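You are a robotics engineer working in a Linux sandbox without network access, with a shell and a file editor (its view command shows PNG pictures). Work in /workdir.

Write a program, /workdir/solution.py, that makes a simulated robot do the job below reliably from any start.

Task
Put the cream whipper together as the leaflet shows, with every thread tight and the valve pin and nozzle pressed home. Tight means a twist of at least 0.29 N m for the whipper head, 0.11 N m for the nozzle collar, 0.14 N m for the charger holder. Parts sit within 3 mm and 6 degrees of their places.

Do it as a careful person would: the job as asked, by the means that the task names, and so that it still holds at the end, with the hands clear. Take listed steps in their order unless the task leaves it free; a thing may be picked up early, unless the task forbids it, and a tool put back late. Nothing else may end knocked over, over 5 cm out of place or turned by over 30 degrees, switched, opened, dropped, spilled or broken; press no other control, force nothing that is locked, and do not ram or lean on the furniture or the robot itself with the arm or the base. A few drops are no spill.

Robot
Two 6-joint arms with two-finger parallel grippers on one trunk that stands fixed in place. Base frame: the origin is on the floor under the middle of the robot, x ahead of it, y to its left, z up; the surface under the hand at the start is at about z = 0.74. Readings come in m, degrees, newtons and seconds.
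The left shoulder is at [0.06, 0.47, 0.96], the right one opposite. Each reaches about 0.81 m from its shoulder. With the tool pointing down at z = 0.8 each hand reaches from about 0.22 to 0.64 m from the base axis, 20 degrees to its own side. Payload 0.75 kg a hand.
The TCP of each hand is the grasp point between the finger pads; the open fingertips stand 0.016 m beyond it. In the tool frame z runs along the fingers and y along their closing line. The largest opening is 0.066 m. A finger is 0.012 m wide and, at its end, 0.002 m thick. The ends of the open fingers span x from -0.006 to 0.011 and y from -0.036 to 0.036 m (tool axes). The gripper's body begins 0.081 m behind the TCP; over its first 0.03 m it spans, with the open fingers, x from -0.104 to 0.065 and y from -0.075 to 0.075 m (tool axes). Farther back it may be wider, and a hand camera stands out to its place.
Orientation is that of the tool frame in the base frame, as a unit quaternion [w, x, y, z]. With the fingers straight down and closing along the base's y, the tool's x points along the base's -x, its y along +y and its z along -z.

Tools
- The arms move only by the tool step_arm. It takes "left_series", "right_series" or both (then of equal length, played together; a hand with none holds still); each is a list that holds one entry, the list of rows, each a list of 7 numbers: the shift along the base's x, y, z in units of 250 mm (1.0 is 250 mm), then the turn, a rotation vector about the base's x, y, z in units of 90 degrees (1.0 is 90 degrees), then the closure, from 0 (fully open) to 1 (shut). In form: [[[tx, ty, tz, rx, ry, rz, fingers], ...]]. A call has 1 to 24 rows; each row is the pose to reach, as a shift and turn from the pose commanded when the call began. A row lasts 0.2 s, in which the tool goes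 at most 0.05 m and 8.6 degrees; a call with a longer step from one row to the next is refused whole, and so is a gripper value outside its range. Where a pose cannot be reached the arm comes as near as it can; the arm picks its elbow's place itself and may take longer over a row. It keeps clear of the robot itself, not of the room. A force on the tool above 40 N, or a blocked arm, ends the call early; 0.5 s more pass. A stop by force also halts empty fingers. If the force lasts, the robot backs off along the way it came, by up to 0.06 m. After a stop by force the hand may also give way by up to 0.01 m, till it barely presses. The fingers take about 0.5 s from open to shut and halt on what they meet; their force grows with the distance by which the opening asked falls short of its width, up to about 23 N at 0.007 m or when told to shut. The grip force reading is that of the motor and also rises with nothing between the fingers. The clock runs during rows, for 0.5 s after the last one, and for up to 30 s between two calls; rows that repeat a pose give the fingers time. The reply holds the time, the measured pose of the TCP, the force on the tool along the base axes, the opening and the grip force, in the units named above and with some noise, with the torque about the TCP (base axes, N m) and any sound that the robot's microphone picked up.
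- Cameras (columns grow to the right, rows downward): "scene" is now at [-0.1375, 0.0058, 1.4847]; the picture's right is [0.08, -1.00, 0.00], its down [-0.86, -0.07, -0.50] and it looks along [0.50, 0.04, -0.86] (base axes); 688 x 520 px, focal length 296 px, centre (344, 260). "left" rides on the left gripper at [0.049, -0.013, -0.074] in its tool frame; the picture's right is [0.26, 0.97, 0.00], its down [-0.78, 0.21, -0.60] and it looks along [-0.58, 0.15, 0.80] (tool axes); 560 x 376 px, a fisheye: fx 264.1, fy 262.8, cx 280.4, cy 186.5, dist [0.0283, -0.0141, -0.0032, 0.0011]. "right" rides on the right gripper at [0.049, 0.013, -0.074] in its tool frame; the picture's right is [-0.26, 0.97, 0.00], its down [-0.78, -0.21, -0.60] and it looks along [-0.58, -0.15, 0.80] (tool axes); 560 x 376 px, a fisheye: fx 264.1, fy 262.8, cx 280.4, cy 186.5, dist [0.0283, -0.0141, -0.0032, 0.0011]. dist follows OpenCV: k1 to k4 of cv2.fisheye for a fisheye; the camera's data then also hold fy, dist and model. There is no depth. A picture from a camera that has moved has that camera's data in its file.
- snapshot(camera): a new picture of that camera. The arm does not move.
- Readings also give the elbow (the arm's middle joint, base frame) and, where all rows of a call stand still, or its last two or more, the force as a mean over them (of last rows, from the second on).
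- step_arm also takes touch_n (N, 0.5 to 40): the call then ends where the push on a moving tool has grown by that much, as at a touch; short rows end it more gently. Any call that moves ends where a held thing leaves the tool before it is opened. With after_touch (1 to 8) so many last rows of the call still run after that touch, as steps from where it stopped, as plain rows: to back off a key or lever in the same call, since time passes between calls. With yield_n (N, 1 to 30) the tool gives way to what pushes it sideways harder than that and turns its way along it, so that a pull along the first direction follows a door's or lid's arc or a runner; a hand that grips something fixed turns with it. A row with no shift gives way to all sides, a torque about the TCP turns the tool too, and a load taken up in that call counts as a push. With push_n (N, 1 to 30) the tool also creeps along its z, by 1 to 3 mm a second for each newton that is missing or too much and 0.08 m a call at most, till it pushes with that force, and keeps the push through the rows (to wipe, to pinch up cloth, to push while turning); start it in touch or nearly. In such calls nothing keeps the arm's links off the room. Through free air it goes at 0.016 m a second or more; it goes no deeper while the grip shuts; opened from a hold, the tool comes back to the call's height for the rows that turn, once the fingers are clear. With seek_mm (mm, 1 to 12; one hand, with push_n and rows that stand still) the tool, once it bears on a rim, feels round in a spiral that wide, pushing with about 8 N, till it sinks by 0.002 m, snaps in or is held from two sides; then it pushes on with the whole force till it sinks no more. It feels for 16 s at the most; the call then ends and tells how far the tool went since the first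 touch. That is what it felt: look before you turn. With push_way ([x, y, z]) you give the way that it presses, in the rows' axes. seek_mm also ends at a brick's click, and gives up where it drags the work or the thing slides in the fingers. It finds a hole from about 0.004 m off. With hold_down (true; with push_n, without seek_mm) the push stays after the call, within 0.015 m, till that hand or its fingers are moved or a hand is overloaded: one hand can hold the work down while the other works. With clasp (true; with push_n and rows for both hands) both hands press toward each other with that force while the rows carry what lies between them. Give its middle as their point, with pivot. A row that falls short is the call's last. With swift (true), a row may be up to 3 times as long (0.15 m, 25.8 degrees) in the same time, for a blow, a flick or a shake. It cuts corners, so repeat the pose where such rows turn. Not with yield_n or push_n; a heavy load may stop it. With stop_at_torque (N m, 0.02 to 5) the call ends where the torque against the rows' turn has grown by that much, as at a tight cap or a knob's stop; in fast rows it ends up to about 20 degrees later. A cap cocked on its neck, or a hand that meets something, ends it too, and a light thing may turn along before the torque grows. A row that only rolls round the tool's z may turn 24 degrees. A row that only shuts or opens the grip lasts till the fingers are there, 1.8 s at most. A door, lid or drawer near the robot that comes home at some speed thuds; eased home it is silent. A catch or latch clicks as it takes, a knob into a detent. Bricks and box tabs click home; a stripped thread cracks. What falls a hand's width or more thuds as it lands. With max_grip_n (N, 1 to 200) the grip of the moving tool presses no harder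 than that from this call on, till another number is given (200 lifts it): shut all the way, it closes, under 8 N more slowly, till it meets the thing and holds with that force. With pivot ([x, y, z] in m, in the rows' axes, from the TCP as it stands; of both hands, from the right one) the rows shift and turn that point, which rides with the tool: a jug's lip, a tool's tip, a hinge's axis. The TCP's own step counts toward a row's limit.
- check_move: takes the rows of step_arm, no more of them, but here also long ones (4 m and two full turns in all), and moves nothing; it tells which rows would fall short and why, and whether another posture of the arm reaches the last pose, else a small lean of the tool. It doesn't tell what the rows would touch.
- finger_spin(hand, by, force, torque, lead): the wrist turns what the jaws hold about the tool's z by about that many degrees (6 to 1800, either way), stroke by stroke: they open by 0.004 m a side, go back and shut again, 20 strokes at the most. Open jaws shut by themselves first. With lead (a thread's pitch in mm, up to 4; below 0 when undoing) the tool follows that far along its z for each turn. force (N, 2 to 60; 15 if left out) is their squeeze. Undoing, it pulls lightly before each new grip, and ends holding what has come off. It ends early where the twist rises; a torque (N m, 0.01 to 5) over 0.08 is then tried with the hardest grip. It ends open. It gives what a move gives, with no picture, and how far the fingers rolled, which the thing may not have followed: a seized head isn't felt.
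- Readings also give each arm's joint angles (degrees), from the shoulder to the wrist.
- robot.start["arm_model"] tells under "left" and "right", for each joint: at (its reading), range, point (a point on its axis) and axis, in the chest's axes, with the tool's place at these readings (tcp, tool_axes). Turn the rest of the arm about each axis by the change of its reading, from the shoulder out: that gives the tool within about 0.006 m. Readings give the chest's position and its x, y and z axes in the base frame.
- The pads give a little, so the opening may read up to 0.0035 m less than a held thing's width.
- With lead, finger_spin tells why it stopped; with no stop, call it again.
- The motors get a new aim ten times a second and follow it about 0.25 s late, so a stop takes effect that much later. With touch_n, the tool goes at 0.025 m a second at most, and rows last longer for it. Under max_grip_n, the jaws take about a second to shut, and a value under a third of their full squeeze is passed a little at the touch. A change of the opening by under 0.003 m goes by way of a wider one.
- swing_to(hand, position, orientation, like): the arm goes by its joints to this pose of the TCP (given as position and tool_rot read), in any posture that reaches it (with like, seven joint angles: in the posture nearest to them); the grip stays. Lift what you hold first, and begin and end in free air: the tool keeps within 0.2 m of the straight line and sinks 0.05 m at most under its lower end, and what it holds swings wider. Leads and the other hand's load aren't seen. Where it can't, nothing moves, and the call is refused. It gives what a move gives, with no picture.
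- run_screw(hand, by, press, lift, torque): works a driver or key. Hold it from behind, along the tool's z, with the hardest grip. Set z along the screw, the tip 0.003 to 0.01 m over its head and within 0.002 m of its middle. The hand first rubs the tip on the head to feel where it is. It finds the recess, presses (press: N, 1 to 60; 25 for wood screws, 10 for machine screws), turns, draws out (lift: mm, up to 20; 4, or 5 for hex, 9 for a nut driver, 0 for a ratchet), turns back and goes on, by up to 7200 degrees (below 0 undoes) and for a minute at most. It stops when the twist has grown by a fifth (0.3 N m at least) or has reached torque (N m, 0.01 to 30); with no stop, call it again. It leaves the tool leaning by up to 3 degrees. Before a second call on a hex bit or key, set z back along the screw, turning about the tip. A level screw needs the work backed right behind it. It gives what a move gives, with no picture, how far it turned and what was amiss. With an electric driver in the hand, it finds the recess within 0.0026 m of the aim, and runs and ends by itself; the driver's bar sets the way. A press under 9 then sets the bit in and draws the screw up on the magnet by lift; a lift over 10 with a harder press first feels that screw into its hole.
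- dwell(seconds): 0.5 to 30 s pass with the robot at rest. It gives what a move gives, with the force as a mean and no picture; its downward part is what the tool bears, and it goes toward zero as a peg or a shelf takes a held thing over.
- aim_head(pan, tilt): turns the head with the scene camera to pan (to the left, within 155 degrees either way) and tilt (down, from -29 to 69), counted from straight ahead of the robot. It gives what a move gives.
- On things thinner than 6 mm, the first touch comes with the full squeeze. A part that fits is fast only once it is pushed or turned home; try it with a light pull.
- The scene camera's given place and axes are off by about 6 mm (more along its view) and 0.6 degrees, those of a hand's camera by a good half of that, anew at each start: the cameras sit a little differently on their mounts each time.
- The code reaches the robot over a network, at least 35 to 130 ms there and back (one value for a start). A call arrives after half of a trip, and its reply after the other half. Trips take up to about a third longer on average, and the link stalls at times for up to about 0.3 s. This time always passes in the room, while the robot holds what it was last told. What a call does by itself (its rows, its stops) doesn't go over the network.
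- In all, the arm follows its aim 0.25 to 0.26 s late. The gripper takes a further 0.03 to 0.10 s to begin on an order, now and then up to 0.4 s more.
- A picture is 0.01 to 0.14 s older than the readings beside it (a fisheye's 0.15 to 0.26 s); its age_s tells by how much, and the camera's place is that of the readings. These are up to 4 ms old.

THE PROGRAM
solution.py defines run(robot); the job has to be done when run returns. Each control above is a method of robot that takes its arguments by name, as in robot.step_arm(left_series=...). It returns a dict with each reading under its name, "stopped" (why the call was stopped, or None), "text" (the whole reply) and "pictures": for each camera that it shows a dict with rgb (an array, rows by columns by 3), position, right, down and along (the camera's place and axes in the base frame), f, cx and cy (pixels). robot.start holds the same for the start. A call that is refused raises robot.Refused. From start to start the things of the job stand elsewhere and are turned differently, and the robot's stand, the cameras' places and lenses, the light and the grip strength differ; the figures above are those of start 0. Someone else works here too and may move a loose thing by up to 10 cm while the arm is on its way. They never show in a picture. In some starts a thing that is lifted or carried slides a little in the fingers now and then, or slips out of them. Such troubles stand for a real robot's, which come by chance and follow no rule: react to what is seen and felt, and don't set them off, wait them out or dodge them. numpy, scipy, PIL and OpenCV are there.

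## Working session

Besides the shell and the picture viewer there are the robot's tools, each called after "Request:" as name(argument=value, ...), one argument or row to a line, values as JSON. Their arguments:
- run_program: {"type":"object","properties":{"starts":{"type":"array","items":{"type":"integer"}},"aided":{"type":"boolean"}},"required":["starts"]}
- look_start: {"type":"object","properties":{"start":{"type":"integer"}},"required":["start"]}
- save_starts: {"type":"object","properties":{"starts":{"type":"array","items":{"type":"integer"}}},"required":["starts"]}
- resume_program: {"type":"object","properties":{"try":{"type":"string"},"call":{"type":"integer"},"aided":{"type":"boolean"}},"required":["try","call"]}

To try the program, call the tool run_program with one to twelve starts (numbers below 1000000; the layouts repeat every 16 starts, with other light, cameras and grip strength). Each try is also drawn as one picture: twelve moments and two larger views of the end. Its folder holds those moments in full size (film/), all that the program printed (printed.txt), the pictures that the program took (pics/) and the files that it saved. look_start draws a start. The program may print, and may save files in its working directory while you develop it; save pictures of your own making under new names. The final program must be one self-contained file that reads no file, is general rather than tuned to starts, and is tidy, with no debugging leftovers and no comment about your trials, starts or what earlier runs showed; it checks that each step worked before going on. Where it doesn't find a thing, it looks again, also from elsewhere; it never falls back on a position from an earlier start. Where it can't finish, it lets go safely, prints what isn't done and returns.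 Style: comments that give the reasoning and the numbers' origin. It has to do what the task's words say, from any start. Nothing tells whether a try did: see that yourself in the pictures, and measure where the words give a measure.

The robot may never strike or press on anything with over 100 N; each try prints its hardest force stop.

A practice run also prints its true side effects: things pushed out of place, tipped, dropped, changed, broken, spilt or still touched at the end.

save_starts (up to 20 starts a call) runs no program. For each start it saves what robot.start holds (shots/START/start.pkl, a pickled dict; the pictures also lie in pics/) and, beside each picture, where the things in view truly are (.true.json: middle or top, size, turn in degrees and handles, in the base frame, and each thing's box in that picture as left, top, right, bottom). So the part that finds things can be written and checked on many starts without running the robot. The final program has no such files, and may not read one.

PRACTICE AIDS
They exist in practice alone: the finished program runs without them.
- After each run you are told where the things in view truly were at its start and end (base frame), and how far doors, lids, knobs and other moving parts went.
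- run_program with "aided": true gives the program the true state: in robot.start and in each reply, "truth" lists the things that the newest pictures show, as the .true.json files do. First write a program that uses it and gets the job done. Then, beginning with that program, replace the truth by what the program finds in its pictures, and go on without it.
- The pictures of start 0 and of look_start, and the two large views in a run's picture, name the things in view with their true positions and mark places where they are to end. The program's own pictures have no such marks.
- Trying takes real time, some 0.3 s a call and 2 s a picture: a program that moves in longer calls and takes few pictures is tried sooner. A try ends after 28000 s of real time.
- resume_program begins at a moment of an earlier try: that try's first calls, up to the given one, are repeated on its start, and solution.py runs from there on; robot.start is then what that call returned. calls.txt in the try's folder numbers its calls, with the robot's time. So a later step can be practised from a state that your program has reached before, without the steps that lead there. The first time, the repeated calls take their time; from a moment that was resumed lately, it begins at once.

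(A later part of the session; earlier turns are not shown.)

```bash
cd /workdir/dev; cat src/50_arm.py; cat hook.py e0.py e1.py
```

```text
# ---------------------------------------------------------------------------------------------
# Moving an arm in true coordinates, clear of everything that is known.
# ---------------------------------------------------------------------------------------------

# Within the box that the task gives, the gripper's body is a cross: the fingers' rail, a bracket
# and the camera, with the wrist behind them. These spans (mm), and the top front edge (x, z) of
# the deck that both arms stand on, are as check_move tells them.
BODY = [((-27, 27), (-75, 75), (-112, -66)), ((-90, -27), (-24, 24), (-140, -83)),
        ((-108, -90), (-24, 24), (-130, -99)), ((27, 65), (-32, 32), (-105, -64)),
        ((-45, 30), (-38, 38), (-170, -112))]
DECK = np.array([0.193, 0.837])
SKIN = np.vstack([sheet(x, y, (z, z), step) for x, y, ends in BODY
                  for z, step in zip(np.linspace(*ends, 3), (30, 30, 16))]) * MM
# One finger; its second number counts outward from the pad.
FINGER = np.vstack([sheet(x, y, (z, z), 12) for x, y, z in (
    ((-2.5, 8), (0, 2.5), 16.5), ((-5, 10), (0, 6), 8), ((-8, 11), (0, 9), 0),
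    ((-12, 13), (0, 14), -11), ((-17, 20), (0, 22), -25), ((-23, 27), (0, 30), -42),
    ((-32, 27), (0, 40), -62))]) * MM
LINKS = np.array([50, 45, 40, 35, 35, 26]) * MM  # the forearm's radius from elbow to wrist


class Room:
    """A snapshot of the obstacles, for quick distance checks."""

    def __init__(self, world, hand, gone=(), gripped=None):
        # Of a thing that is to be gripped, and what sits on it, only what sticks out is in the way.
        blocks = [(world.pose(name) @ T, half, rounding) for name in world.things()
                  if name not in gone and not world.rides_on(name, hand) for T, half, rounding in
                  (SHAPES[name].bulges if gripped in (name, world.parent[name]) else SHAPES[name].blocks)]
        other = world.pose(HANDS[hand == "left"])
        blocks += [(other @ T, half, rounding) for T, half, rounding in (
            block(*spans) for spans in BODY + [((-30, 27), (-70, 70), (-66, 17)),
                                               ((-45, 45), (-45, 45), (-240, -170))])]
        blocks += [(pose(drive.chain.shoulder), np.array([0, 0, 0.05]), 0.08)
                   for drive in world.link.drives.values()]
        self.into = np.float32([inverse(T)[:3] for T, _, _ in blocks]).transpose(1, 0, 2).copy()
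        self.half = np.float32([half for _, half, _ in blocks]).T[..., None]
        self.rounding = np.float32([rounding for _, _, rounding in blocks])[:, None]
        self.floor = world.pose("table")[2, 3] + max(TRAY_FLOOR, world.unseen)

    def distances(self, points):
        inside = self.into @ np.float32(np.c_[points, np.ones(len(points))].T)
        x, y, z = np.maximum(abs(inside) - self.half, 0) ** 2
        return np.sqrt((np.maximum(np.sqrt(x + y) - self.rounding, 0) ** 2 + z).min(0))


class Arm:
    def __init__(self, world, hand):
        self.world, self.hand = world, hand
        self.drive = world.link.drives[hand]
        self.chain = self.drive.chain

    def pose(self):
        return self.world.pose(self.hand)

    def errors(self):
        return (self.world.x[self.world.slot[self.hand + kind]] for kind in (" joints", " flex"))

    def joints(self, T, room=3 * DEG, bend=0):
        """The readings at which the tool truly has this pose, or None if out of reach.

        The wrist must stay 12 degrees from straight, bent as now unless `bend` says which way.
        """
        offsets, flex = self.errors()
        q = self.chain.solve(twisted(T, -flex))
        if q is None:
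            return None
        q = wrap(q - offsets)
        bent = q[4] * np.sign(bend or self.drive.q[4]) - 12 * DEG
        return q if min(bent, self.chain.room(q)) > room else None

    def hand_points(self, opening):
        finger = FINGER + [0, opening / 2, 0]
        return np.vstack([finger, finger * [1, -1, 1], SKIN])

    def clearance(self, room, opening=None):
        """A function for the least gap between the arm, with its load, and anything else.

        With `opening` it is for work close in: the load and the fingers' height don't count.
        """
        world, offsets = self.world, next(self.errors())
        points = [self.hand_points(opening or self.drive.width)] + [
            carry(inverse(self.pose()) @ world.pose(name), SHAPES[name].hull)
            for name in world.things() if world.rides_on(name, self.hand) and not opening]
        points = np.vstack(points)
        low = np.r_[LINKS > 0, points[:, 2] < (-0.02 if opening else 1)]
        radius = np.r_[LINKS, np.zeros(len(points))]

        def placed(q):
            _, joints, T = self.chain.frames(q)
            return np.vstack([np.linspace(joints[2], joints[3], len(LINKS)), carry(T, points)])

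        def gap(q):
            # The robot guards its deck by its own readings, so both they and the truth must clear it.
            true = placed(q + offsets)
            deck = np.linalg.norm(np.maximum(np.array([true, placed(q)])[..., ::2] - DECK, 0), axis=2)
            return min((np.minimum(room.distances(true), deck) - radius).min(),
                       (true[:, 2] - radius)[low].min() - room.floor)
        return gap

    def travel(self, goal, margin=0.03):
        """Goes to these joint readings through free air, by way of raised poses if need be."""
        if goal is None:
            raise Trouble(f"that is out of the {self.hand} arm's reach")
        gap, start = self.clearance(Room(self.world, self.hand)), self.drive.q
        ends = [(self.chain.forward(q)[:3, 3], gap(q)) for q in (start, goal)]
        random = self.world.random

        def leg(a, b):
            """The joint-straight path, if it keeps the margin; less only near a tighter end."""
            path = np.linspace(a, b, 3 + int(abs(b - a) @ [0.5, 0.5, 0.4, 0.2, 0.2, 0.12] / 0.012))
            for q in path[random.permutation(len(path))]:
                here = self.chain.forward(q)[:3, 3]
                if gap(q) < min(margin, *(least - abs(least) / 5 - MM + 0.15 * np.linalg.norm(here - end)
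                                          for end, least in ends)):
                    return None
            return path

        def raised(q, shift):
            """The hand drawn up, and toward the shoulder as far as reach demands."""
            T = self.chain.forward(q)
            inward = unit((self.chain.shoulder - T[:3, 3]) * [1, 1, 0])
            for pull in np.arange(0, 0.2, 0.02):
                up = self.chain.solve(shifted(T, shift + pull * inward))
                if (up is not None and self.chain.room(np.r_[up[:5], 0]) > 4 * DEG
                        and up[4] * np.sign(q[4]) > 12 * DEG):
                    return np.r_[up[:5], q[5]]
            return q

        heights = (0, 0.04, 0.09, 0.15, 0.22, 0.3)
        lifts = [np.outer(pair, UP) for pair in sorted(product(heights, heights), key=sum)]
        lifts += list(random.uniform([-0.12, -0.12, 0], [0.12, 0.12, 0.3], (400, 2, 3)))
        for a, b in lifts:
            stops = [start, raised(start, a), raised(goal, b), goal]
            legs = []
            for ends_of_leg in zip(stops, stops[1:]):
                legs.append(leg(*ends_of_leg))
                if legs[-1] is None:
                    break
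            else:
                self.check(self.drive.follow(np.vstack(legs)))
                return
        raise Trouble(f"no free way for the {self.hand} arm")

    def check(self, stop):
        self.world.fade()
        if stop:
            raise Trouble(f"the {self.hand} arm was stopped: {stop}")

    def park(self, level=False):
        """Goes up beside the scene camera's view, the fingers down or, with `level`, ahead."""
        side = np.sign(self.chain.shoulder[1])
        down = self.chain.solve(pose([0.22, side * 0.4, 1.09], rot_z(-side * 20 * DEG) @ DOWN))
        ahead = down * [1, 1, 1, 1, 0, 1] - [0, 0, 0, 0, 25 * DEG, 0]
        here, there = (down if self.drive.q[4] > 0 else ahead), (ahead if level else down)
        if abs(here - self.drive.q).max() > 3 * DEG:
            self.travel(here)
        if here is not there:
            self.drive.swing(there)

    def straight(self, T):
        """The joint path that takes the tool to T along a straight line."""
        here, path = self.pose(), [self.drive.q]
        twist = twist_between(here, T)
        steps = 1 + int(np.linalg.norm(twist[3:]) / 0.005 + np.linalg.norm(twist[:3]) / (3 * DEG))
        for k in range(1, steps + 1):
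            q = self.joints(twisted(here, twist * k / steps), 0.0)
            if q is None or abs(q - path[-1]).max() > 20 * DEG:
                raise Trouble(f"the {self.hand} arm cannot go straight there")
            path.append(q)
        return path

    def line(self, T, pace=0.015, **options):
        self.check(self.drive.follow(self.straight(T), pace, **options))

    def miss(self, T):
        """How far the tool is from T; a degree counts as 1 mm."""
        twist = twist_between(self.pose(), T)
        return max(np.linalg.norm(twist[3:]), np.linalg.norm(twist[:3]) / DEG * MM)

    def settle(self, T, within=0.7 * MM):
        """Goes to T, then takes out what friction and gravity have left over."""
        for _ in range(5):
            if self.miss(T) < within:
                break
            self.line(T)

    def attitudes(self, point, leans, yaws):
        """Tool attitudes with the fingers down, leaning away from the shoulder by `leans`."""
        away = unit((point - self.chain.shoulder) * [1, 1, 0])
        return [(lean, rot_exp(np.cross(away, UP) * lean) @ rot_z(yaw) @ DOWN)
                for lean in leans for yaw in yaws]

    def snapshot(self):
        reply = self.world.link.call("snapshot", camera=self.hand)
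        picture = Picture(self.hand, reply["pictures"][self.hand])
        self.world.prepare(picture)
        return picture

    def gaze(self, point, far, yaws=ROUND, ignore=()):
        """Brings the camera to about `far` from the point, with a free line of sight to it."""
        world, room = self.world, Room(self.world, self.hand)
        gap, eye = self.clearance(room), world.local(self.hand + " camera")[:3, 3]
        # The fingers leave the view free from 4 degrees outside the tool's z to 25 inside.
        sight = unit(np.array([-0.21, -4 * eye[1], 1]))
        options = []
        for lean, R in self.attitudes(point, np.array([0, 15, 30, 45]) * DEG, yaws):
            for more in (1, 1.2, 1.5):
                T = pose(point - R @ (eye + more * far * sight), R)
                q = self.joints(T, 6 * DEG)
                if q is not None:
                    cost = lean + 2 * more + 0.2 * np.linalg.norm(q - self.drive.q)
                    options.append((cost, q, carry(T, eye)))
        others = [(SHAPES[name], inverse(world.pose(name))) for name in world.things()
                  if name not in ignore and not world.rides_on(name, self.hand)]
        around = point + 0.012 * np.array([[1, 0, 0], [-1, 0, 0], [0, 1, 0], [0, -1, 0]])
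        for _, q, place in sorted(options, key=lambda option: option[0]):
            if gap(q) > 0.025 and not any(shape.hides(carry(into, around), carry(into, place)).any()
                                          for shape, into in others):
                return self.travel(q)
        raise Trouble(f"the {self.hand} camera finds no view of {point.round(2)}")


# ---- practice hook (never in the final file)
import pickle, time as _time, traceback, functools, os
np.set_printoptions(precision=2,suppress=True,linewidth=200)
LOG=[]; WORLD=[]; LEARN=[]
NAMES=dict(bottle='whipper bottle',gasket='neck gasket',sieve='neck sieve',head='whipper head',pin='valve pin',collar='nozzle collar',nozzle='piping nozzle',holder='charger holder',tray='cream whipper parts tray',leaflet='cream whipper leaflet')
_call0=Link.call; _PICS=open('pics.bin','wb')
def _state():
    if not WORLD: return None
    W=WORLD[0]; return dict(x=W.x.copy(),cov=W.cov.astype(np.float32),base=dict(W.base),parent=dict(W.parent),last=dict(W.last))
def _call(self,tool,**a):
    st=_state() if tool=='snapshot' else None
    r=_call0(self,tool,**a)
    if tool=='snapshot': pickle.dump((len(LOG),r['pictures'],st),_PICS); st=None
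    LOG.append(dict(tool=tool,a=a,r={k:v for k,v in r.items() if k!='pictures'},q={h:d.q.copy() for h,d in self.drives.items()},closure={h:d.closure for h,d in self.drives.items()},aim={h:d.aim.copy() for h,d in self.drives.items()},world=st))
    if r.get('heard'): note('HEARD',r['heard'])
    if r.get('stopped') and 'torque grew' not in r['stopped']: note('STOP',r['stopped'][:120])
    return r
Link.call=_call
_init0=World.__init__
def _init(self,*a): _init0(self,*a); WORLD[:]=[self]
World.__init__=_init
EXTRA={}
def dump(robot): _PICS.flush(); pickle.dump(dict(start=robot.start,log=LOG,world=_state(),learn=LEARN,extra=EXTRA),open('log.pkl','wb'))
def tpose(k,t):
    R=rot_z(t['yaw']*DEG); c=np.array([*t['centre'][:2],t['foot_top_z'][0]-TABLE_Z])
    if k=='head': c=c-R@[0,.003,0]
    if k=='leaflet': c[2]=0
    return pose(c,R)
_NOTE=open('notes.txt','w')
def note(*a): print(len(LOG),'%ds'%_time.process_time(),*a,file=_NOTE,flush=True)
_run0=run
def main(robot): _run0(robot)
def run(robot):
    try: main(robot)
    except Exception as e: note(traceback.format_exc()); print('CRASH',repr(e)[:200])
    finally: dump(robot)
def tr(name):
    for e in LOG[::-1]:
        for t in e['r'].get('truth',[]) or []:
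            if t['name']==NAMES[name]: return t
def tstr(n):
    t=tr(n); W=WORLD[0]; s=n
    if n in W.parent:
        P=W.pose(n); c=carry(P,SHAPES[n].middle); s+=' est%s t%d'%((c*1000).round().astype(int),np.arccos(np.clip(P[2,2],-1,1))/DEG)+(' y%d'%(yaw_of(P)/DEG) if n=='head' else '')
    if t: s+=' true%s t%d y%d'%((np.array(t['centre'])*1000).round().astype(int),t['tilt'],t['yaw'])
    return s
def wrap_(cls,fn,before=None,after=None):
    f=getattr(cls,fn)
    @functools.wraps(f)
    def g(self,*a,**k):
        if before: before(self,*a,**k)
        r=f(self,*a,**k)
        if after: after(self,r,*a,**k)
        return r
    setattr(cls,fn,g)
_T0=Trouble.__init__
def _T(self,*a):
    _T0(self,*a)
    if 'finds no view' not in a[0]: note('TROUBLE',a[0][:150],'@',' '.join(f.name for f in traceback.extract_stack()[-9:-1] if f.name not in('g','run','main','do','<module>')))
Trouble.__init__=_T
SH={}
wrap_(World,'fit',after=lambda s,r,p,n:r and SH.__setitem__(n[:3],round(float(r),2)))
wrap_(Hand,'look',lambda s,*n,**k:SH.clear(),lambda s,r,*n,**k:note('  look',s.hand[0],' '.join('%s%s %.2f'%('*'*any(k==m[:3] for m in n),k,v) for k,v in SH.items())))
FS=[]
wrap_(World,'fit',after=lambda s,r,p,n:FS.append(r))
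wrap_(World,'choose',lambda s,*a:FS.clear(),lambda s,r,p,n,*a:note('  choose',r,np.sort(FS)[::-1][:3],tstr(n)))
wrap_(Drive,'learn',lambda s,o,w,t:LEARN.append((len(LOG),s.hand,o.copy(),w.copy(),t,s.friction.copy())))
wrap_(Job,'mount',lambda s,n:note('=====',n),lambda s,r,n:note('DONE',n,'h %.1f'%(s.height(n)*1000),tstr(n),'|',tstr('bottle')))
wrap_(Job,'survey',lambda s:note('survey'),lambda s,r:[note('  ',tstr(n)) for n in s.world.things()])
def _ident(f,names,area,last):
    EXTRA.setdefault('surveys',[]).append(dict(n=len(LOG),poses=[p.pose.copy() for p in f.pictures],world=_state(),front=area[0][0]-.035,names=names))
wrap_(Finder,'identify',_ident)
wrap_(Finder,'search',after=lambda s,r,n,a,t:note('  search',n,len(t),round(float(r[0]),2)))
wrap_(Job,'relocate',lambda s,n,sp:note('relocate',n),lambda s,r,n,sp:note('relocated',r,tstr(n)))
wrap_(Hand,'take',lambda s,g,w:note('take',s.hand,g.name,(np.array(w)/DEG).round()),lambda s,r,g,w:r and note('  taken w %.1f miss %s'%(s.drive.width*1000,(carry(inverse(s.pose()),s.grip_pose(g,*w)[0][:3,3])*1000).round(1))))
wrap_(Hand,'lift',after=lambda s,r:note('  lifted',(twist_between(np.eye(4),s.world.local(s.held.name))[3:]*1000).round(1),'axis',s.world.local(s.held.name)[:3,2]))
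wrap_(Hand,'lower',after=lambda s,r,P:note('  lowered left %.1f'%(r*1000),'F',s.drive.force))
wrap_(Hand,'hold',lambda s:note('hold'),lambda s,r:note('  held w %.1f'%(s.drive.width*1000),(carry(inverse(s.pose()),s.world.pose('bottle')[:3,3]+WAIST.middle)*1000).round(1),tstr('bottle')))
wrap_(Job,'attach',lambda s,n:note('  attach',n,(carry(inverse(s.world.pose(SEATS[n].base)),s.world.pose(n)[:3,3])*1000).round(1),tstr(n)))
def _off(s,r,n,rim):
    b=SEATS[n].base; d=carry(inverse(s.world.pose(b)),s.world.pose(n)[:3,3])-[SEATS[n].aside,0,rim]
    note('  passes',r,(s.world.pose(b)[:3,:3]@d*1000).round(1),'F',s.right.drive.force)
wrap_(Job,'passes',after=_off)
TW=[]
wrap_(Drive,'roll',after=lambda s,r,*a,**k:TW.append('%d:%.2f'%(s.q[5]/DEG,s.twist)))
wrap_(Job,'stroke',lambda s,*a:TW.clear(),lambda s,r,n,*a:note('  stroke',r,' '.join(TW),'F',s.right.drive.force,tstr(n).split('true')[-1]))
wrap_(Job,'tighten',lambda s,*a:TW.clear(),lambda s,r,n:note('  tighten',r,' '.join(TW)))
wrap_(Hand,'rewind',after=lambda s,r,a:note('  rewound w %.1f h %.1f'%(s.drive.width*1000,(inverse(s.world.pose(s.world.parent[s.held.name]))@s.world.pose(s.held.name))[2,3]*1000),(carry(inverse(s.pose()),carry(s.world.pose(s.held.name),s.held.middle))*1000).round(1)))
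wrap_(Job,'press',after=lambda s,r,n:note('  pressed F',s.right.drive.force))

ATTEMPTS=2
```

```bash
cd /workdir/dev; cat src/60_hands.py
```

```text
# ---------------------------------------------------------------------------------------------
# What one hand does: take a part, set it down, lower it into a seat, hold the bottle.
# ---------------------------------------------------------------------------------------------

TIP = 16.5 * MM  # the fingertips stand this far beyond the TCP


class Grip:
    """A way to hold a part: the pads lie on it from `low` to `high`, `width` apart (mm)."""

    def __init__(self, name, low, high, width):
        self.name = name
        self.low, self.high, self.width = low * MM, high * MM, width * MM
        self.middle = UP * (self.low + self.high) / 2
        self.opening = min(OPEN, self.width + 14 * MM)

    def tool(self, yaw, lean):
        """The tool's pose in the part's frame: the pads are always square to the part's axis."""
        R = rot_z(yaw) @ DOWN @ rot_y(lean)
        # Fingers that come from the side reach 7 mm past the axis, or it would squeeze out.
        past = (self.high - self.low) / 2 * abs(np.cos(lean)) + 7 * MM * abs(np.sin(lean))
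        return pose(self.middle - R[:, 2] * (TIP - past), R)


GRIPS = {grip.name: grip for grip in (
    Grip("bottle", 140, 151, 47.5), Grip("gasket", 0.5, 7.4, 59.4), Grip("sieve", 24, 31, 46.6),
    Grip("head", 14, 29, 60), Grip("pin", 12, 21, 12), Grip("collar", 14, 27, 24),
    Grip("nozzle", 3, 12.6, 18.4), Grip("holder", 65, 78, 24.8))}
# The left hand holds the bottle from the side. At this height its body passes over the small
# parts and under the turning right hand.
WAIST = Grip("bottle", 106, 118, 66)
CAPPED = Grip("bottle", 152, 167, 60)  # once the head is screwed on, the bottle is carried by that


class Hand(Arm):
    held = None  # the grip in which a part is held

    def carries(self):
        return self.held is not None and self.world.parent[self.held.name] == self.hand

    def doubt(self, name, times):
        """Allows for a part having slid in the fingers, or its stack having been nudged."""
        world = self.world
        if world.parent[name] == self.hand:
            pads = carry(world.local(name), self.held.middle)
            world.loosen(name, times * np.array([0.2 * DEG, DEG, 0.5 * DEG, MM, 0.1 * MM, MM]), pads)
        else:
            world.loosen(world.lowest(name), times * spread(0, 2, 1.5, 0))

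    def look(self, *needed, skip=None):
        """Takes a picture and matches all known things to it; those named must be found."""
        world, picture = self.world, self.snapshot()
        for name in needed:
            self.doubt(name, 1)
        eye = picture.pose[:3, 3]
        names = sorted(set(world.things()) - {"leaflet", skip}, key=lambda name: (
            np.linalg.norm(world.pose(name)[:3, 3] - eye) / (SHAPES[name].radius + 0.02)))
        shares = {name: world.fit(picture, name) for name in names}
        for name in needed:
            if max(shares[part] for part in world.riders(name)) < FITS and not self.regain(picture, name):
                raise Trouble(f"the {name} is not where it was")
        return picture

    def regain(self, picture, name):
        """Searches more widely. A held part that has met something swivels between the pads."""
        world = self.world
        if world.parent[name] != self.hand:
            self.doubt(name, 4)
            return world.fit(picture, name) >= FITS

        def enter(local):
            world.put(name, self.hand, local, spread())
            self.doubt(name, 4)

        local = world.local(name)
        pads = pose(carry(local, self.held.middle))
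        return world.choose(picture, name, [pads @ pose(R=rot_y(swivel * DEG)) @ inverse(pads) @ local
                                            for swivel in range(-60, 61, 10)], enter)

    def examine(self, name):
        """Finds from close by how a part stands and is turned. True if it is as was thought.

        From afar a small part looks much the same end for end, and the head's round edges fit
        whichever way its lever points.
        """
        world, shape = self.world, SHAPES[name]
        before, local, parent = world.pose(name), world.local(name), world.parent[name]
        poses = [local @ pose(R=rot_z(yaw)) for yaw in (ROUND if shape.bulges else [0])]
        if parent == "table":
            picture, enter = self.look(skip=name), partial(world.stand, name, doubt=6)
            if name not in ("gasket", "bottle"):
                poses.append(local @ pose(2 * shape.middle, rot_y(np.pi)))
            others = [shape.resting(carry(local, shape.middle), R) for R in UPRIGHT + TUMBLED]
            poses, others = ([P for P in group if shape.stays(P)] for group in (poses, others))
            if not (world.choose(picture, name, poses, enter, 0.75)
                    or world.choose(picture, name, poses + others, enter)):
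                raise Trouble(f"the {name} is not where it was")
        else:
            picture = self.look(name)
            if shape.bulges:
                world.choose(picture, name, poses, partial(world.put, name, parent, doubt=spread(0.3, 8, 0.3, 2)))
        return np.linalg.norm(twist_between(before, world.pose(name))[:3]) < 12 * DEG

    def best(self, options, grip):
        """Of these (cost, tool pose, way back, tag), the cheapest that is in reach and has room."""
        gap, found = None, []
        for cost, T, back, tag in sorted(options, key=lambda option: option[0]):
            if found and cost > min(found)[0]:
                break
            joints = [self.joints(shifted(T, shift), 8 * DEG)
                      for shift in (0, back / 2, back, -0.04 * T[:3, 2])]
            if all(q is not None for q in joints):
                gap = gap or self.clearance(Room(self.world, self.hand, gripped=grip.name), grip.opening)
                least = min(gap(q) for q in joints)
                if least > 1.5 * MM:
                    cost += 30 * max(0, 0.015 - least) + 0.05 * abs(joints[0] - self.drive.q).sum()
                    found.append((cost, len(found), tag))
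        return min(found)[2] if found else None

    # -- taking ---------------------------------------------------------------------------------

    def grip_pose(self, grip, yaw, lean, P=None):
        """Where the tool must be for this grip, and the way back from it that frees the view."""
        P = self.world.pose(grip.name) if P is None else P
        T = P @ grip.tool(yaw, lean)
        hull = carry(P, self.world.hull(grip.name))[:, 2]
        tips = carry(T, self.hand_points(grip.width)[:2 * len(FINGER)])[:, 2].min()
        T = shifted(T, UP * max(0, hull.min() + 0.5 * MM - tips))
        return T, T[:3, 2] * (hull.max() + 0.02 - tips) / min(T[2, 2], -0.5)

    def plan(self, grip, leans, cost=lambda T: 0, P=None):
        """The best (yaw, lean) for taking a part from where it is, or from P; or None."""
        options, P = [], self.world.pose(grip.name) if P is None else P
        outward = unit((P[:3, 3] - self.chain.shoulder) * [1, 1, 0])
        for way in product(ROUND, leans):
            R = P[:3, :3] @ grip.tool(*way)[:3, :3]
            if R[2, 2] < -np.cos(55 * DEG) and abs(R[2, 1]) < np.sin(10 * DEG):
                T, back = self.grip_pose(grip, *way, P)
                # The arm strays most toward and from its shoulder, so a wide part is best
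                # gripped across that line.
                narrow = (grip.width > 0.055) * abs(R[:, 1] @ outward)
                options.append((2 * np.arccos(min(1, -R[2, 2])) + 0.5 * narrow + cost(T), T, back, way))
        return self.best(options, grip)

    def take(self, grip, way):
        """Comes from above, looks twice on the way and shuts the fingers on the part.

        Returns False instead if the part turns out to lie so that this grip does not suit it.
        """
        name, drive = grip.name, self.drive
        self.travel(self.joints(shifted(*self.grip_pose(grip, *way)), 0))
        if not self.examine(name):
            return False
        drive.grip(grip.opening)
        for _ in range(3):
            for height in (12 * MM, 4 * MM):
                T = self.grip_pose(grip, *way)[0]
                depth = grip.high - grip.low if abs(way[1]) < 20 * DEG else grip.width
                self.settle(shifted(T, -T[:3, 2] * (depth + height)), height / 5 + 0.4 * MM)
                if height > 10 * MM:
                    self.look(name)
            self.line(T, 0.005, free=False)
            # Coming up short means that a finger has landed on something: never push on.
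            if (T[:3, 3] - self.pose()[:3, 3]) @ T[:3, 2] < 4 * MM:
                break
        else:
            raise Trouble(f"the fingers do not get round the {name}")
        self.shut(grip, T)
        return True

    def shut(self, grip, T):
        """Grips at T. The fingers centre themselves along their closing line, and deep is safe."""
        for _ in range(4):
            miss = carry(inverse(self.pose()), T[:3, 3]) / MM
            if np.linalg.norm((miss + [0, 0, 0.6]) / [1.2, 2, 1.8]) < 1:
                break
            self.line(T, free=False)
        self.drive.grip(0)
        self.held = grip
        self.feel()

    def rewind(self, roll):
        """Opens round an upright part, rolls the wrist to this reading and grips anew."""
        grip, drive = self.held, self.drive

        def around():
            P, R = self.world.pose(grip.name), self.pose()[:3, :3]
            return pose(carry(P, grip.tool(0, 0)[:3, 3]), turn_onto(R[:, 2], -P[:3, 2]) @ R)

        drive.bear(0)
        drive.grip(grip.width + 10 * MM)
        self.line(shifted(around(), 5 * MM * UP))
        self.check(drive.roll(roll - drive.q[5], 20 * DEG))
        self.look(grip.name)
        self.line(around())
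        self.shut(grip, around())

    def feel(self):
        # The pads give by up to 3.5 mm.
        if not -4.5 * MM < self.drive.width - self.held.width < 1.5 * MM:
            grip, self.held = self.held, None
            raise Trouble(f"the {grip.name} is not in the grip")

    def lift(self):
        """Once the pads have shut on a part, it lies midway between them and square to them."""
        world, grip = self.world, self.held
        local = inverse(self.pose()) @ world.pose(grip.name)
        pads = carry(local, grip.middle) * [1, 0, 1]
        R = turn_onto(local[:3, 2], unit(local[:3, 2] * [1, 0, 1])) @ local[:3, :3]
        world.put(grip.name, self.hand, pose(pads - R @ grip.middle, R), spread())
        world.loosen(grip.name, np.array([0.7 * DEG, DEG, 2 * DEG, 0, 0.4 * MM, 0]), pads)
        self.line(shifted(self.pose(), 0.025 * UP))
        self.feel()
        self.look(grip.name)

    # -- placing --------------------------------------------------------------------------------

    def placing(self, grip, tool, poses, rise, cost=lambda P, T: 0):
        """Of these poses for a part held with `tool`, the one that suits the arm best, or None."""
        options = [(cost(P, P @ tool), P @ tool, rise * UP, P) for P in poses]
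        return self.best(options, grip)

    def in_hand(self):
        """The tool's pose in the held part's frame."""
        return inverse(self.world.local(self.held.name))

    def centred(self):
        """Whether the held part would turn about its own axis as the wrist rolls."""
        local = self.world.local(self.held.name)
        return np.hypot(*local[:2, 3]) < 3.5 * MM and local[2, 2] < -np.cos(3.5 * DEG)

    def bring(self, P, rise):
        self.travel(self.joints(shifted(P @ self.in_hand(), rise * UP), 0))
        self.feel()

    def tool_for(self, P):
        """The tool's pose that brings the held part's axis to P's, turned as little as can be."""
        now = self.world.pose(self.held.name)
        return pose(P[:3, 3], turn_onto(now[:3, 2], P[:3, 2]) @ now[:3, :3]) @ self.in_hand()

    def dip(self, P, above, below):
        """Takes the held part's foot down through P, which is a rim, within about 0.3 mm.

        Every joint that moves adds some 0.6 mm of chance. So the base and the wrist first take
        out the sideways error one by one, and then the shoulder alone makes the way down.
        """
        drive, T = self.drive, self.tool_for(P)
        through = self.straight(T)[-1]
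        lever = np.linalg.norm((T[:3, 3] - self.chain.shoulder)[:2])
        start = shifted(T, self.chain.jacobian(through)[3:, 1] * -above / lever)
        self.settle(start, 1.2 * MM)
        foot = self.world.local(self.held.name)[:3, 3]
        for _ in range(8):
            J, here = self.chain.jacobian(drive.q), self.pose()
            J = (J[3:] - skew(here[:3, :3] @ foot) @ J[:3])[:, [0, 1, 4]]
            turns = np.linalg.solve(J, P[:3, 3] - carry(here, foot)) * [1, 0, 1]
            turns *= abs(turns) * np.linalg.norm(J, axis=0) > 0.3 * MM
            if not turns.any():
                break
            self.check(drive.follow([drive.q, drive.q + [turns[0], 0, 0, 0, turns[2], 0]]))
        depth = carry(self.pose(), foot)[2] - P[2, 3] + below
        self.check(drive.follow([drive.q, drive.q + np.eye(6)[1] * depth / lever], 0.003, False))

    def lower(self, P):
        """Lowers the held part toward P till it is there or rests; returns the height left."""
        stalls = 0
        for _ in range(20):
            height = self.world.pose(self.held.name)[2, 3] - P[2, 3]
            if height < 0.3 * MM or stalls == 2:
                break
            step = min(height + 1.5 * MM, 5 * MM)  # blocked, 5 mm press with about 9 N
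            self.line(self.tool_for(shifted(P, UP * (height - step))), 0.003, free=False)
            sunk = height + P[2, 3] - self.world.pose(self.held.name)[2, 3]
            stalls = stalls + 1 if sunk < 0.25 * step else 0
        return height

    def put_down(self, P):
        """Sets the held part down in this pose on the table or the tray."""
        world, name = self.world, self.held.name
        self.bring(P, 0.025)
        with suppress(Trouble):  # what is felt between the pads can be set down by feel as well
            self.look(name)
        self.settle(self.tool_for(shifted(P, 6 * MM * UP)), 1.5 * MM)
        self.lower(P)
        world.hand_over(name, "table")
        world.stand(name, world.local(name), 1.5)
        self.let_go()
        self.examine(name)

    def let_go(self):
        """Takes the load off, opens a little and draws back till the part is in view."""
        grip, self.held = self.held, None
        self.drive.bear(0)
        self.drive.grip(min(OPEN, grip.width + 10 * MM))
        T = self.pose()
        hull = carry(inverse(T) @ self.world.pose(grip.name), self.world.hull(grip.name))
        self.line(shifted(T, -T[:3, 2] * (TIP - hull[:, 2].min() + 0.018)), 0.008)
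        self.drive.grip(OPEN)

    # -- holding the bottle -----------------------------------------------------------------------

    @staticmethod
    def beside(foot, heading, back):
        """The level tool pose, camera below, with the bottle's axis `back` beyond the TCP."""
        R = rot_z(heading) @ rot_y(-90 * DEG) @ DOWN
        return pose(foot + WAIST.middle - back * R[:, 2], R)

    def way_in(self, foot, gone=()):
        """The best heading for holding a bottle that stands at `foot`, or None."""
        gap = self.clearance(Room(self.world, self.hand, self.world.riders("bottle") + list(gone)), OPEN)
        straight = np.arctan2(*(foot - self.chain.shoulder)[1::-1])
        options = []
        for turn in np.arange(-40, 41, 10) * DEG:
            joints = [self.joints(self.beside(foot, straight + turn, back), 4 * DEG, bend=-1)
                      for back in (0.005, 0.04, 0.08)]
            if all(q is not None for q in joints):
                least = min(gap(q) for q in joints)
                if least > 3 * MM:
                    options.append((abs(turn) + 60 * max(0, 0.015 - least), straight + turn))
        return min(options)[1] if options else None

    def hold(self):
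        """Grips the bottle, which the other hand keeps still: it fills the open fingers."""
        world = self.world
        heading = self.way_in(world.pose("bottle")[:3, 3])
        if heading is None:
            raise Trouble(f"the {self.hand} hand has no way to the bottle")

        def beside(back):
            return self.beside(world.pose("bottle")[:3, 3], heading, back)

        self.park(level=True)
        self.travel(self.joints(beside(0.08), 0), 0.02)
        for _ in range(3):
            for back in (0.05, 0.03):
                self.look("bottle")
                self.settle(beside(back))
            self.line(beside(0.005), 0.003, free=False)
            if self.miss(beside(0.005)) < 5 * MM:
                self.drive.grip(0)
                self.held = WAIST
                return self.feel()
            self.line(beside(0.06), 0.005)
        raise Trouble("the fingers do not get round the bottle")

    def withdraw(self):
        """Opens the fingers, whatever they hold, draws straight back and parks."""
        self.held = None
        self.drive.grip(min(OPEN, self.drive.width + 10 * MM))
        for back in (0.075, 0.04, 0.02):
            T = self.pose()
            T = shifted(T, -back * T[:3, 2])
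            if T[2, 3] < 1.1 and self.joints(T) is not None:
                with suppress(Trouble):  # the way to the parking place may be free all the same
                    self.line(T, 0.005)
                break
        self.drive.grip(OPEN)
        self.park()
```

```bash
cd /workdir/dev; cat src/70_job.py
```

```text
# ---------------------------------------------------------------------------------------------
# The job.
# ---------------------------------------------------------------------------------------------

class Seat:
    """Where a part goes, in mm in the frame of the part that bears it.

    On its way down the part's foot passes the `rims`, comes to `rest`, and is pressed or
    screwed `home`. A thread has the `twist` (N m) that the task asks for.
    """

    def __init__(self, base, aside, rims, rest, home, twist=None):
        self.base, self.aside, self.twist = base, aside * MM, twist
        self.rims, self.rest, self.home = np.array(rims) * MM, rest * MM, home * MM


SEATS = {  # in the leaflet's order
    "gasket": Seat("bottle", 0, [151.3], 130, 130),
    "sieve": Seat("bottle", 0, [151.3], 128, 128),
    "head": Seat("bottle", 0, [159.5], 144, 138, twist=0.29),
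    "pin": Seat("head", OUTLET, [41.7], 39, 34),
    "collar": Seat("head", OUTLET, [56, 41.7], 38, 33, twist=0.11),
    "nozzle": Seat("collar", 0, [38.5], 32, 28),
    "holder": Seat("head", INLET, [44.4], 39, 33, twist=0.14),
}
# A hand's camera sees a strip 0.16 m deep and 0.6 m wide: how far from the front edge, and its y.
STRIPS = {"left": [(0.08, 0.25), (0.28, 0.25)],
          "right": [(0.08, -0.15), (0.22, -0.15), (0.22, -0.4), (0.08, -0.4)]}
ROLL = 165 * DEG  # the wrist rolls 175 degrees either way
TILTS = (0, np.pi / 2, np.pi)  # upright, lying and upside down
ATTEMPTS = 6


class Job:
    """The right hand assembles. The left one hands it far parts, and holds the bottle."""

    def __init__(self, robot):
        self.link = Link(robot)
        self.world = World(self.link)
        self.left, self.right = (Hand(self.world, hand) for hand in HANDS)
        self.hands = self.right, self.left
        self.front = None  # the x of the table's front edge
        self.done = []

    # -- looking round ----------------------------------------------------------------------------

    def views(self):
        """Pictures of the whole table: the scene camera's, then some from each hand."""
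        world = self.world
        self.left.park()
        self.right.park()
        self.link.call("aim_head", pan=0, tilt=55)
        scene = Picture("scene", self.link.call("snapshot", camera="scene")["pictures"]["scene"])
        world.prepare(scene)
        if self.front is None:
            finder = Finder(world, [scene])
            world.put("tray", "table", finder.tray(), spread(0, 2, 5, 0))
            world.fit(scene, "tray")
            world.stand("leaflet", finder.leaflet(), 8)
            self.front = finder.front()
        world.loosen("tray", spread(0, 1, 3, 0))
        taken = []
        for hand in (self.left, self.right):
            tray = world.pose("tray")[:3, 3]
            # Three rolls over the tray show the joints' offsets; the others cover the table.
            aims = [(tray, yaw) for yaw in (0, 80, -80)] + [
                (np.r_[self.front + ahead, y, tray[2]], 0) for ahead, y in STRIPS[hand.hand]]
            for point, yaw in aims:
                point = point + world.random.uniform(-0.02, 0.02, 3) * [1, 1, 0]
                try:
                    hand.gaze(point, 0.3, (yaw + np.arange(-20, 21, 10)) * DEG, SHAPES)
                except Trouble:
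                    continue
                picture = hand.snapshot()
                world.fit(picture, "tray")
                taken.append((picture, inverse(world.pose("tray")) @ picture.pose))
            hand.park()
        world.aim(scene)
        for picture, from_tray in taken:
            picture.pose = world.pose("tray") @ from_tray
        return [scene] + [picture for picture, _ in taken]

    def survey(self):
        """Finds the bottle and every part that is not on it, however it stands or lies."""
        world = self.world
        stack = world.riders("bottle") or ["bottle"]
        loose = [name for name in PARTS[1:] if name not in stack]
        last = {name: world.local(name) for name in PARTS if world.parent.get(name) == "table"}
        for name in loose:
            world.parent.pop(name, None)
        if "bottle" in world.parent:
            world.stand("bottle", world.pose("bottle"), 4)
        world.unseen = SHAPES["bottle"].height + 0.04 * ("head" in stack) + 0.06 * ("collar" in stack)
        try:
            finder = Finder(world, self.views())
        finally:
            world.unseen = 0
        finder.identify(["bottle"] + loose, ((self.front + 0.035, self.front + 0.47), (-0.6, 0.5)), last)

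    # -- making room ------------------------------------------------------------------------------

    def loose(self):
        """The parts, other than the bottle, that are on the table or the tray."""
        return [name for name in PARTS[1:] if self.world.parent[name] == "table"]

    def place(self, name):
        return self.world.pose(name)[:3, 3]

    def free_spots(self, name):
        """Spots on the table or the tray with room for this part, and how much room."""
        world, radius = self.world, SHAPES[name].radius
        spots = sheet((self.front + 0.035 + radius, self.front + 0.3), (-0.55, 0.3), (0, 0), 0.01)
        spots[:, 2] = world.ground(spots)
        spots = carry(world.pose("table"), spots)
        room = Room(world, "left", world.riders(name)).distances(spots + 5 * MM * UP) - radius
        return spots[room > 0.012], room[room > 0.012]

    def bottle_costs(self, spots):
        """How ill these spots suit the work; from 9 on they don't do at all.

        The right hand reaches the holder's top up to 0.5 m from its shoulder, the level left
        one the bottle up to 0.725 m from its own. A hand needs 0.12 m beside the bottle.
        """
        crowd = sum(np.maximum(0.12 - apart(spots, self.place(name)), 0) for name in self.loose())
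        right, left = (apart(spots, hand.chain.shoulder) for hand in self.hands)
        beyond = np.maximum(right - 0.5, left - 0.725)
        return (4 * crowd + np.maximum(0.68 - left, 0) + 0.3 * (self.world.ground(spots) > 0)
                + 15 * np.maximum(beyond + 0.012, 0) + 9 * (beyond > 0))

    def spots(self, name, shun="bottle"):
        """Where to move a part, best first: to where the right hand works from straight above.

        Failing that, an upright part must at least get nearer, and any other just room to turn.
        """
        spots, room = self.free_spots(name)
        moved = apart(spots, self.place(name))
        if name == "bottle":
            costs = self.bottle_costs(spots) + 0.3 * moved
        else:
            reach, now = (apart(at, self.right.chain.shoulder) for at in (spots, self.place(name)))
            near = np.minimum(apart(spots, self.place("bottle")), apart(spots, self.place(shun)))
            costs = (moved - 4 * np.minimum(room, 0.04) + 3 * np.maximum(0.125 - near, 0)
                     + np.maximum(reach - 0.5, 0) + reach * (reach > 0.555))
            useless = (moved < 0.03) | (reach > max(0.555, now - 0.05))
            costs += 9 * ((reach < 0.28) | (near < 0.09) | useless)
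        fallen = self.world.pose(name)[2, 2] < 0.9
        return spots[[k for k in np.argsort(costs) if costs[k] < 9 or fallen]]

    @staticmethod
    def reached(hand, spots, count=40):
        """The first few of these spots that are near the arm and lie 3 cm from each other."""
        spots, kept = spots[apart(spots, hand.chain.shoulder) < 0.68], []
        while len(spots) and len(kept) < count:
            kept.append(spots[0])
            spots = spots[apart(spots, spots[0]) > 0.029]
        return kept

    def resting(self, hand, grip, tool, spot, tilt):
        """The best pose at this spot, `tilt` from upright, for a part held with `tool`, or None."""
        R = max((rot_exp(way * tilt * unit(tool[:3, 1] * [1, 1, 0])) for way in (1, -1)),
                key=lambda R: -(R @ tool[:3, 2])[2])
        poses = [SHAPES[grip.name].resting(spot, rot_z(heading) @ R) for heading in ROUND]
        if tilt:  # a hand that leans 45 degrees one way, then the other, turns it a quarter further
            leans = np.array([-1, 1]) * (tilt - np.pi / 4)
            poses = [P for P in poses if any(
                taker.plan(grip, leans, P=P) for taker in {hand, self.right})]
        return hand.placing(grip, tool, poses, 0.03)

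    def set_down(self, hand, spots, tilts):
        for tilt, spot in product(tilts, spots):
            P = self.resting(hand, hand.held, hand.in_hand(), spot, tilt)
            if P is not None:
                return hand.put_down(P)
        raise Trouble(f"the {hand.held.name} cannot be set down as it is held")

    def relocate(self, name, spots):
        """Moves a part to one of these spots, as near to upright as can be. False if it can't."""
        world = self.world
        grip = CAPPED if name == world.parent["head"] else GRIPS[name]
        P = world.pose(name)
        for tilt, hand in product(TILTS[:1 + (P[2, 2] < 0.9) + (P[2, 2] < -0.5)], self.hands):
            ways = [hand.plan(grip, [lean]) for lean in ROUND if abs(abs(lean) - tilt) < 50 * DEG]
            tools = [(way, hand.grip_pose(grip, *way)[0]) for way in ways if way]
            reached = self.reached(hand, spots)
            # Leaning the hand by 15 degrees counts as much as eight places down the list.
            tries = [(k + 30 * np.arccos(min(1, -T[2, 2])), way, inverse(P) @ T, spot)
                     for way, T in tools for k, spot in enumerate(reached)]
            for _, way, tool, spot in sorted(tries, key=lambda attempt: attempt[0]):
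                if self.resting(hand, grip, tool, spot, tilt) is not None:
                    (self.left if hand is self.right else self.right).park()
                    if hand.take(grip, way):
                        hand.lift()
                        self.set_down(hand, [spot] + reached, [tilt])
                    hand.park()
                    return True
        return False

    def shift(self, name, spots):
        """Moves a part toward these spots, or else one of the neighbours that hem it in."""
        near = sorted((apart(self.place(other), self.place(name)), other) for other in self.loose())
        if not (self.relocate(name, spots) or any(self.relocate(other, self.spots(other, name))
                                                  for far, other in near if 0 < far < 0.13)):
            raise Trouble(f"neither hand can move the {name}")

    def arrange(self, name):
        """Has the bottle stand where both hands reach it, with a way in for the left one."""
        for _ in range(8):
            foot, spots = self.place("bottle"), self.spots("bottle")
            # A bare bottle is moved for a clear gain, one with its head on only out of need.
            gain = self.bottle_costs(foot) - min(self.bottle_costs(spots), default=9)
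            if self.world.pose("bottle")[2, 2] < 0.9:
                self.shift("bottle", spots)
            elif gain > (0.15 if "head" in self.loose() else 9.1) and self.relocate("bottle", spots):
                continue
            elif not SEATS[name].twist or self.left.way_in(foot, [name]) is not None:
                return
            else:
                # The left hand's body passes 44 mm over the table, so only taller parts matter.
                tall = [part for part in ("holder", "head", "collar", "sieve", "nozzle")
                        if part in self.loose() and part != name]
                part = next((part for k, part in enumerate(tall) if self.left.way_in(
                    foot, [name] + tall[:k + 1]) is not None), "bottle")
                spots = self.spots(part)
                self.shift(part, spots[apart(spots, foot) > 0.02] if part == "bottle"
                           else spots[spots[:, 1] < foot[1]])
        raise Trouble("there is no room to work in")

    def fetch(self, name):
        """Gets a part into the right hand. One with a thread must lie on the wrist's axis."""
        leans = np.array([0] if SEATS[name].twist else [0, 15, -15]) * DEG
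        for _ in range(10):
            way = self.world.pose(name)[2, 2] > 0.9 and self.right.plan(GRIPS[name], leans)
            if not way:
                self.shift(name, self.spots(name))
            elif self.right.take(GRIPS[name], way):
                return self.right.lift()
        raise Trouble(f"the right hand cannot get at the {name}")

    # -- assembling -------------------------------------------------------------------------------

    def target(self, name, height):
        seat = SEATS[name]
        return pose(carry(self.world.pose(seat.base), [seat.aside, 0, height]))

    def height(self, name):
        return (inverse(self.world.pose(SEATS[name].base)) @ self.world.pose(name))[2, 3]

    def wound(self, T):
        """How much of the right wrist's clockwise roll is used up in this pose."""
        q = self.right.joints(T, 0)
        return 0 if q is None else q[5] + ROLL

    def insert(self, name):
        """Takes the held part down over or into its seat, and again if it catches on a rim."""
        hand, seat = self.right, SEATS[name]
        top = self.target(name, seat.rims[0])
        P = hand.placing(hand.held, hand.in_hand(), [top @ pose(R=rot_z(yaw)) for yaw in ROUND], 0.03,
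                         lambda P, T: self.wound(T) if seat.twist else 0)
        if P is None:
            raise Trouble(f"the right hand cannot bring the {name} to its seat")
        hand.bring(P, 0.03)
        hand.look(name, seat.base)
        for _ in range(5):
            hand.settle(hand.tool_for(self.target(name, seat.rims[0] + 0.01)), 1.5 * MM)
            hand.look(name, seat.base)
            if seat.twist and not hand.centred():
                raise Trouble(f"the {name} has slid off the wrist's axis")
            if all(self.passes(name, rim) for rim in seat.rims):
                hand.lower(self.target(name, seat.rest))
                hand.feel()
                hand.look(name)
                if self.height(name) < seat.rest + max(2.5 * MM, (seat.rims[-1] - seat.rest) / 5):
                    return self.attach(name)
        raise Trouble(f"the {name} does not go into its seat")

    def passes(self, name, rim):
        """Takes the held part through a rim. One that catches there swivels in the fingers."""
        hand = self.right
        before = hand.in_hand()
        hand.dip(self.target(name, rim), 4 * MM, 4 * MM)
        hand.look(name, SEATS[name].base)
        return before[2, :3] @ hand.in_hand()[2, :3] > np.cos(4 * DEG)

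    def attach(self, name):
        """From now on the part rides on its seat's axis."""
        world, seat = self.world, SEATS[name]
        local = inverse(world.pose(seat.base)) @ world.pose(name)
        world.put(name, seat.base, pose([seat.aside, 0, local[2, 3]], rot_z(yaw_of(local))),
                  spread(0.3, 3, 0.3, 2))

    def sink(self, name, depth):
        """Notes that a part on its seat may have gone down by about this much."""
        world, seat = self.world, SEATS[name]
        local = world.local(name)
        world.put(name, seat.base, shifted(local, -UP * min(depth, local[2, 3] - seat.home)),
                  spread(0.3, 3, 0.3, 2))

    def press(self, name):
        """Presses harder step by step till the catch is heard; that takes 10 to 16 N."""
        self.link.heard = ""
        for push in (8, 13, 18, 22, 26):
            if "snap" not in self.link.heard:
                self.right.drive.bear(push, 2)
        self.sink(name, SEATS[name].rest - SEATS[name].home)

    def stroke(self, name, push, limit):
        """Turns the held part clockwise as far as the wrist goes. True if it has met resistance."""
        drive, world = self.right.drive, self.world
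        drive.bear(push, 2)
        start, stop = drive.q[5], None
        while not stop and drive.q[5] < ROLL - 25 * DEG:
            stop = drive.roll(min(90 * DEG, ROLL - 20 * DEG - drive.q[5]), 4 * DEG, stop_at_torque=limit)
        turned = drive.q[5] - start
        world.base[name] = world.base[name] @ pose(R=rot_z(-turned))
        self.sink(name, 1.7 * MM * turned / (2 * np.pi))
        if stop and "torque grew" not in stop:
            self.right.check(stop)
        return bool(stop)

    def tighten(self, name):
        """Turns on in small steps. True once the twist is safely over what the task asks.

        The reading holds the wrist's friction, 0.03 N m and up to a third of the load.
        """
        drive, asked = self.right.drive, SEATS[name].twist
        twists = [0, 0]
        while np.mean(twists[-3:]) < 1.6 * asked + 0.03 and drive.q[5] < ROLL + 5 * DEG and len(twists) < 25:
            self.right.check(drive.roll(1.5 * DEG, 0.5 * DEG))
            twists.append(drive.twist)
        drive.roll(-drive.twist / 0.15 * DEG, DEG)  # the wrist gives 1 degree for 0.15 N m
        return np.convolve(twists, np.ones(3) / 3).max() > 1.3 * asked + 0.03

    def regrip(self, name):
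        """Winds the wrist back for another stroke."""
        if SHAPES[name].bulges:  # the fingers have to pass over the head's lever
            self.right.let_go()
            self.retake(name)
        else:
            self.right.rewind(-ROLL)

    def retake(self, name):
        """Grips a part that is on its seat, with the wrist wound back."""
        hand, grip = self.right, GRIPS[name]
        for _ in range(3):
            way = hand.plan(grip, [0], self.wound)
            if way and hand.take(grip, way):
                return
        raise Trouble(f"the right hand cannot get at the {name}")

    def screw(self, name):
        """One stroke starts the thread, with a push that keeps the bottle from turning along."""
        limit = 0.7 * SEATS[name].twist
        if not self.left.held:
            self.stroke(name, 12, limit)
            self.right.drive.bear(10, 2)
            self.left.hold()
        for _ in range(10):  # the longest thread takes five strokes
            self.regrip(name)
            if self.stroke(name, 6, limit) and self.tighten(name):
                self.right.drive.bear(10, 2)
                return self.left.withdraw()
        raise Trouble(f"the {name} does not get tight")

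    def mount(self, name):
        """Does one step of the leaflet, or what is left of it, and checks it in a picture."""
        world, hand, seat = self.world, self.right, SEATS[name]
        if world.parent[name] == seat.base:
            self.retake(name)
        else:
            self.arrange(name)
            self.fetch(name)
            self.insert(name)
        if seat.twist:
            self.screw(name)
        elif seat.home < seat.rest:
            self.press(name)
        hand.let_go()
        hand.examine(name)
        if abs(self.height(name) - seat.home) > 2.5 * MM:
            raise Trouble(f"the {name} is not home")

    # -- the whole --------------------------------------------------------------------------------

    def free_hands(self):
        """Sets down what is being carried, and takes the hands away from everything else."""
        for hand in self.hands:
            if hand.carries() and hand.drive.width > hand.held.width / 2:
                name = hand.held.name
                hand.line(shifted(hand.pose(), 0.03 * UP))
                free = self.free_spots(name)[0]
                free = free[np.argsort(apart(free, self.place(name)))]
                self.set_down(hand, self.reached(hand, self.spots(name), 20) + self.reached(hand, free), TILTS)
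            hand.withdraw()

    def do(self):
        """Each step gets several attempts, with a fresh look round after each that fails."""
        fresh = False
        for name in SEATS:
            for attempt in range(ATTEMPTS):
                try:
                    if attempt:
                        self.free_hands()
                    if attempt or not fresh:
                        self.survey()
                        fresh = True
                    self.mount(name)
                    self.done.append(name)
                    break
                except Trouble as why:
                    print(f"{name}: {why}")
            else:
                return


def run(robot):
    job = Job(robot)
    job.do()
    missing = [name for name in SEATS if name not in job.done]
    try:
        job.free_hands()
    except Trouble as why:
        print(why)
    print("Not done: " + ", ".join(missing) if missing else "The cream whipper is assembled.")
```

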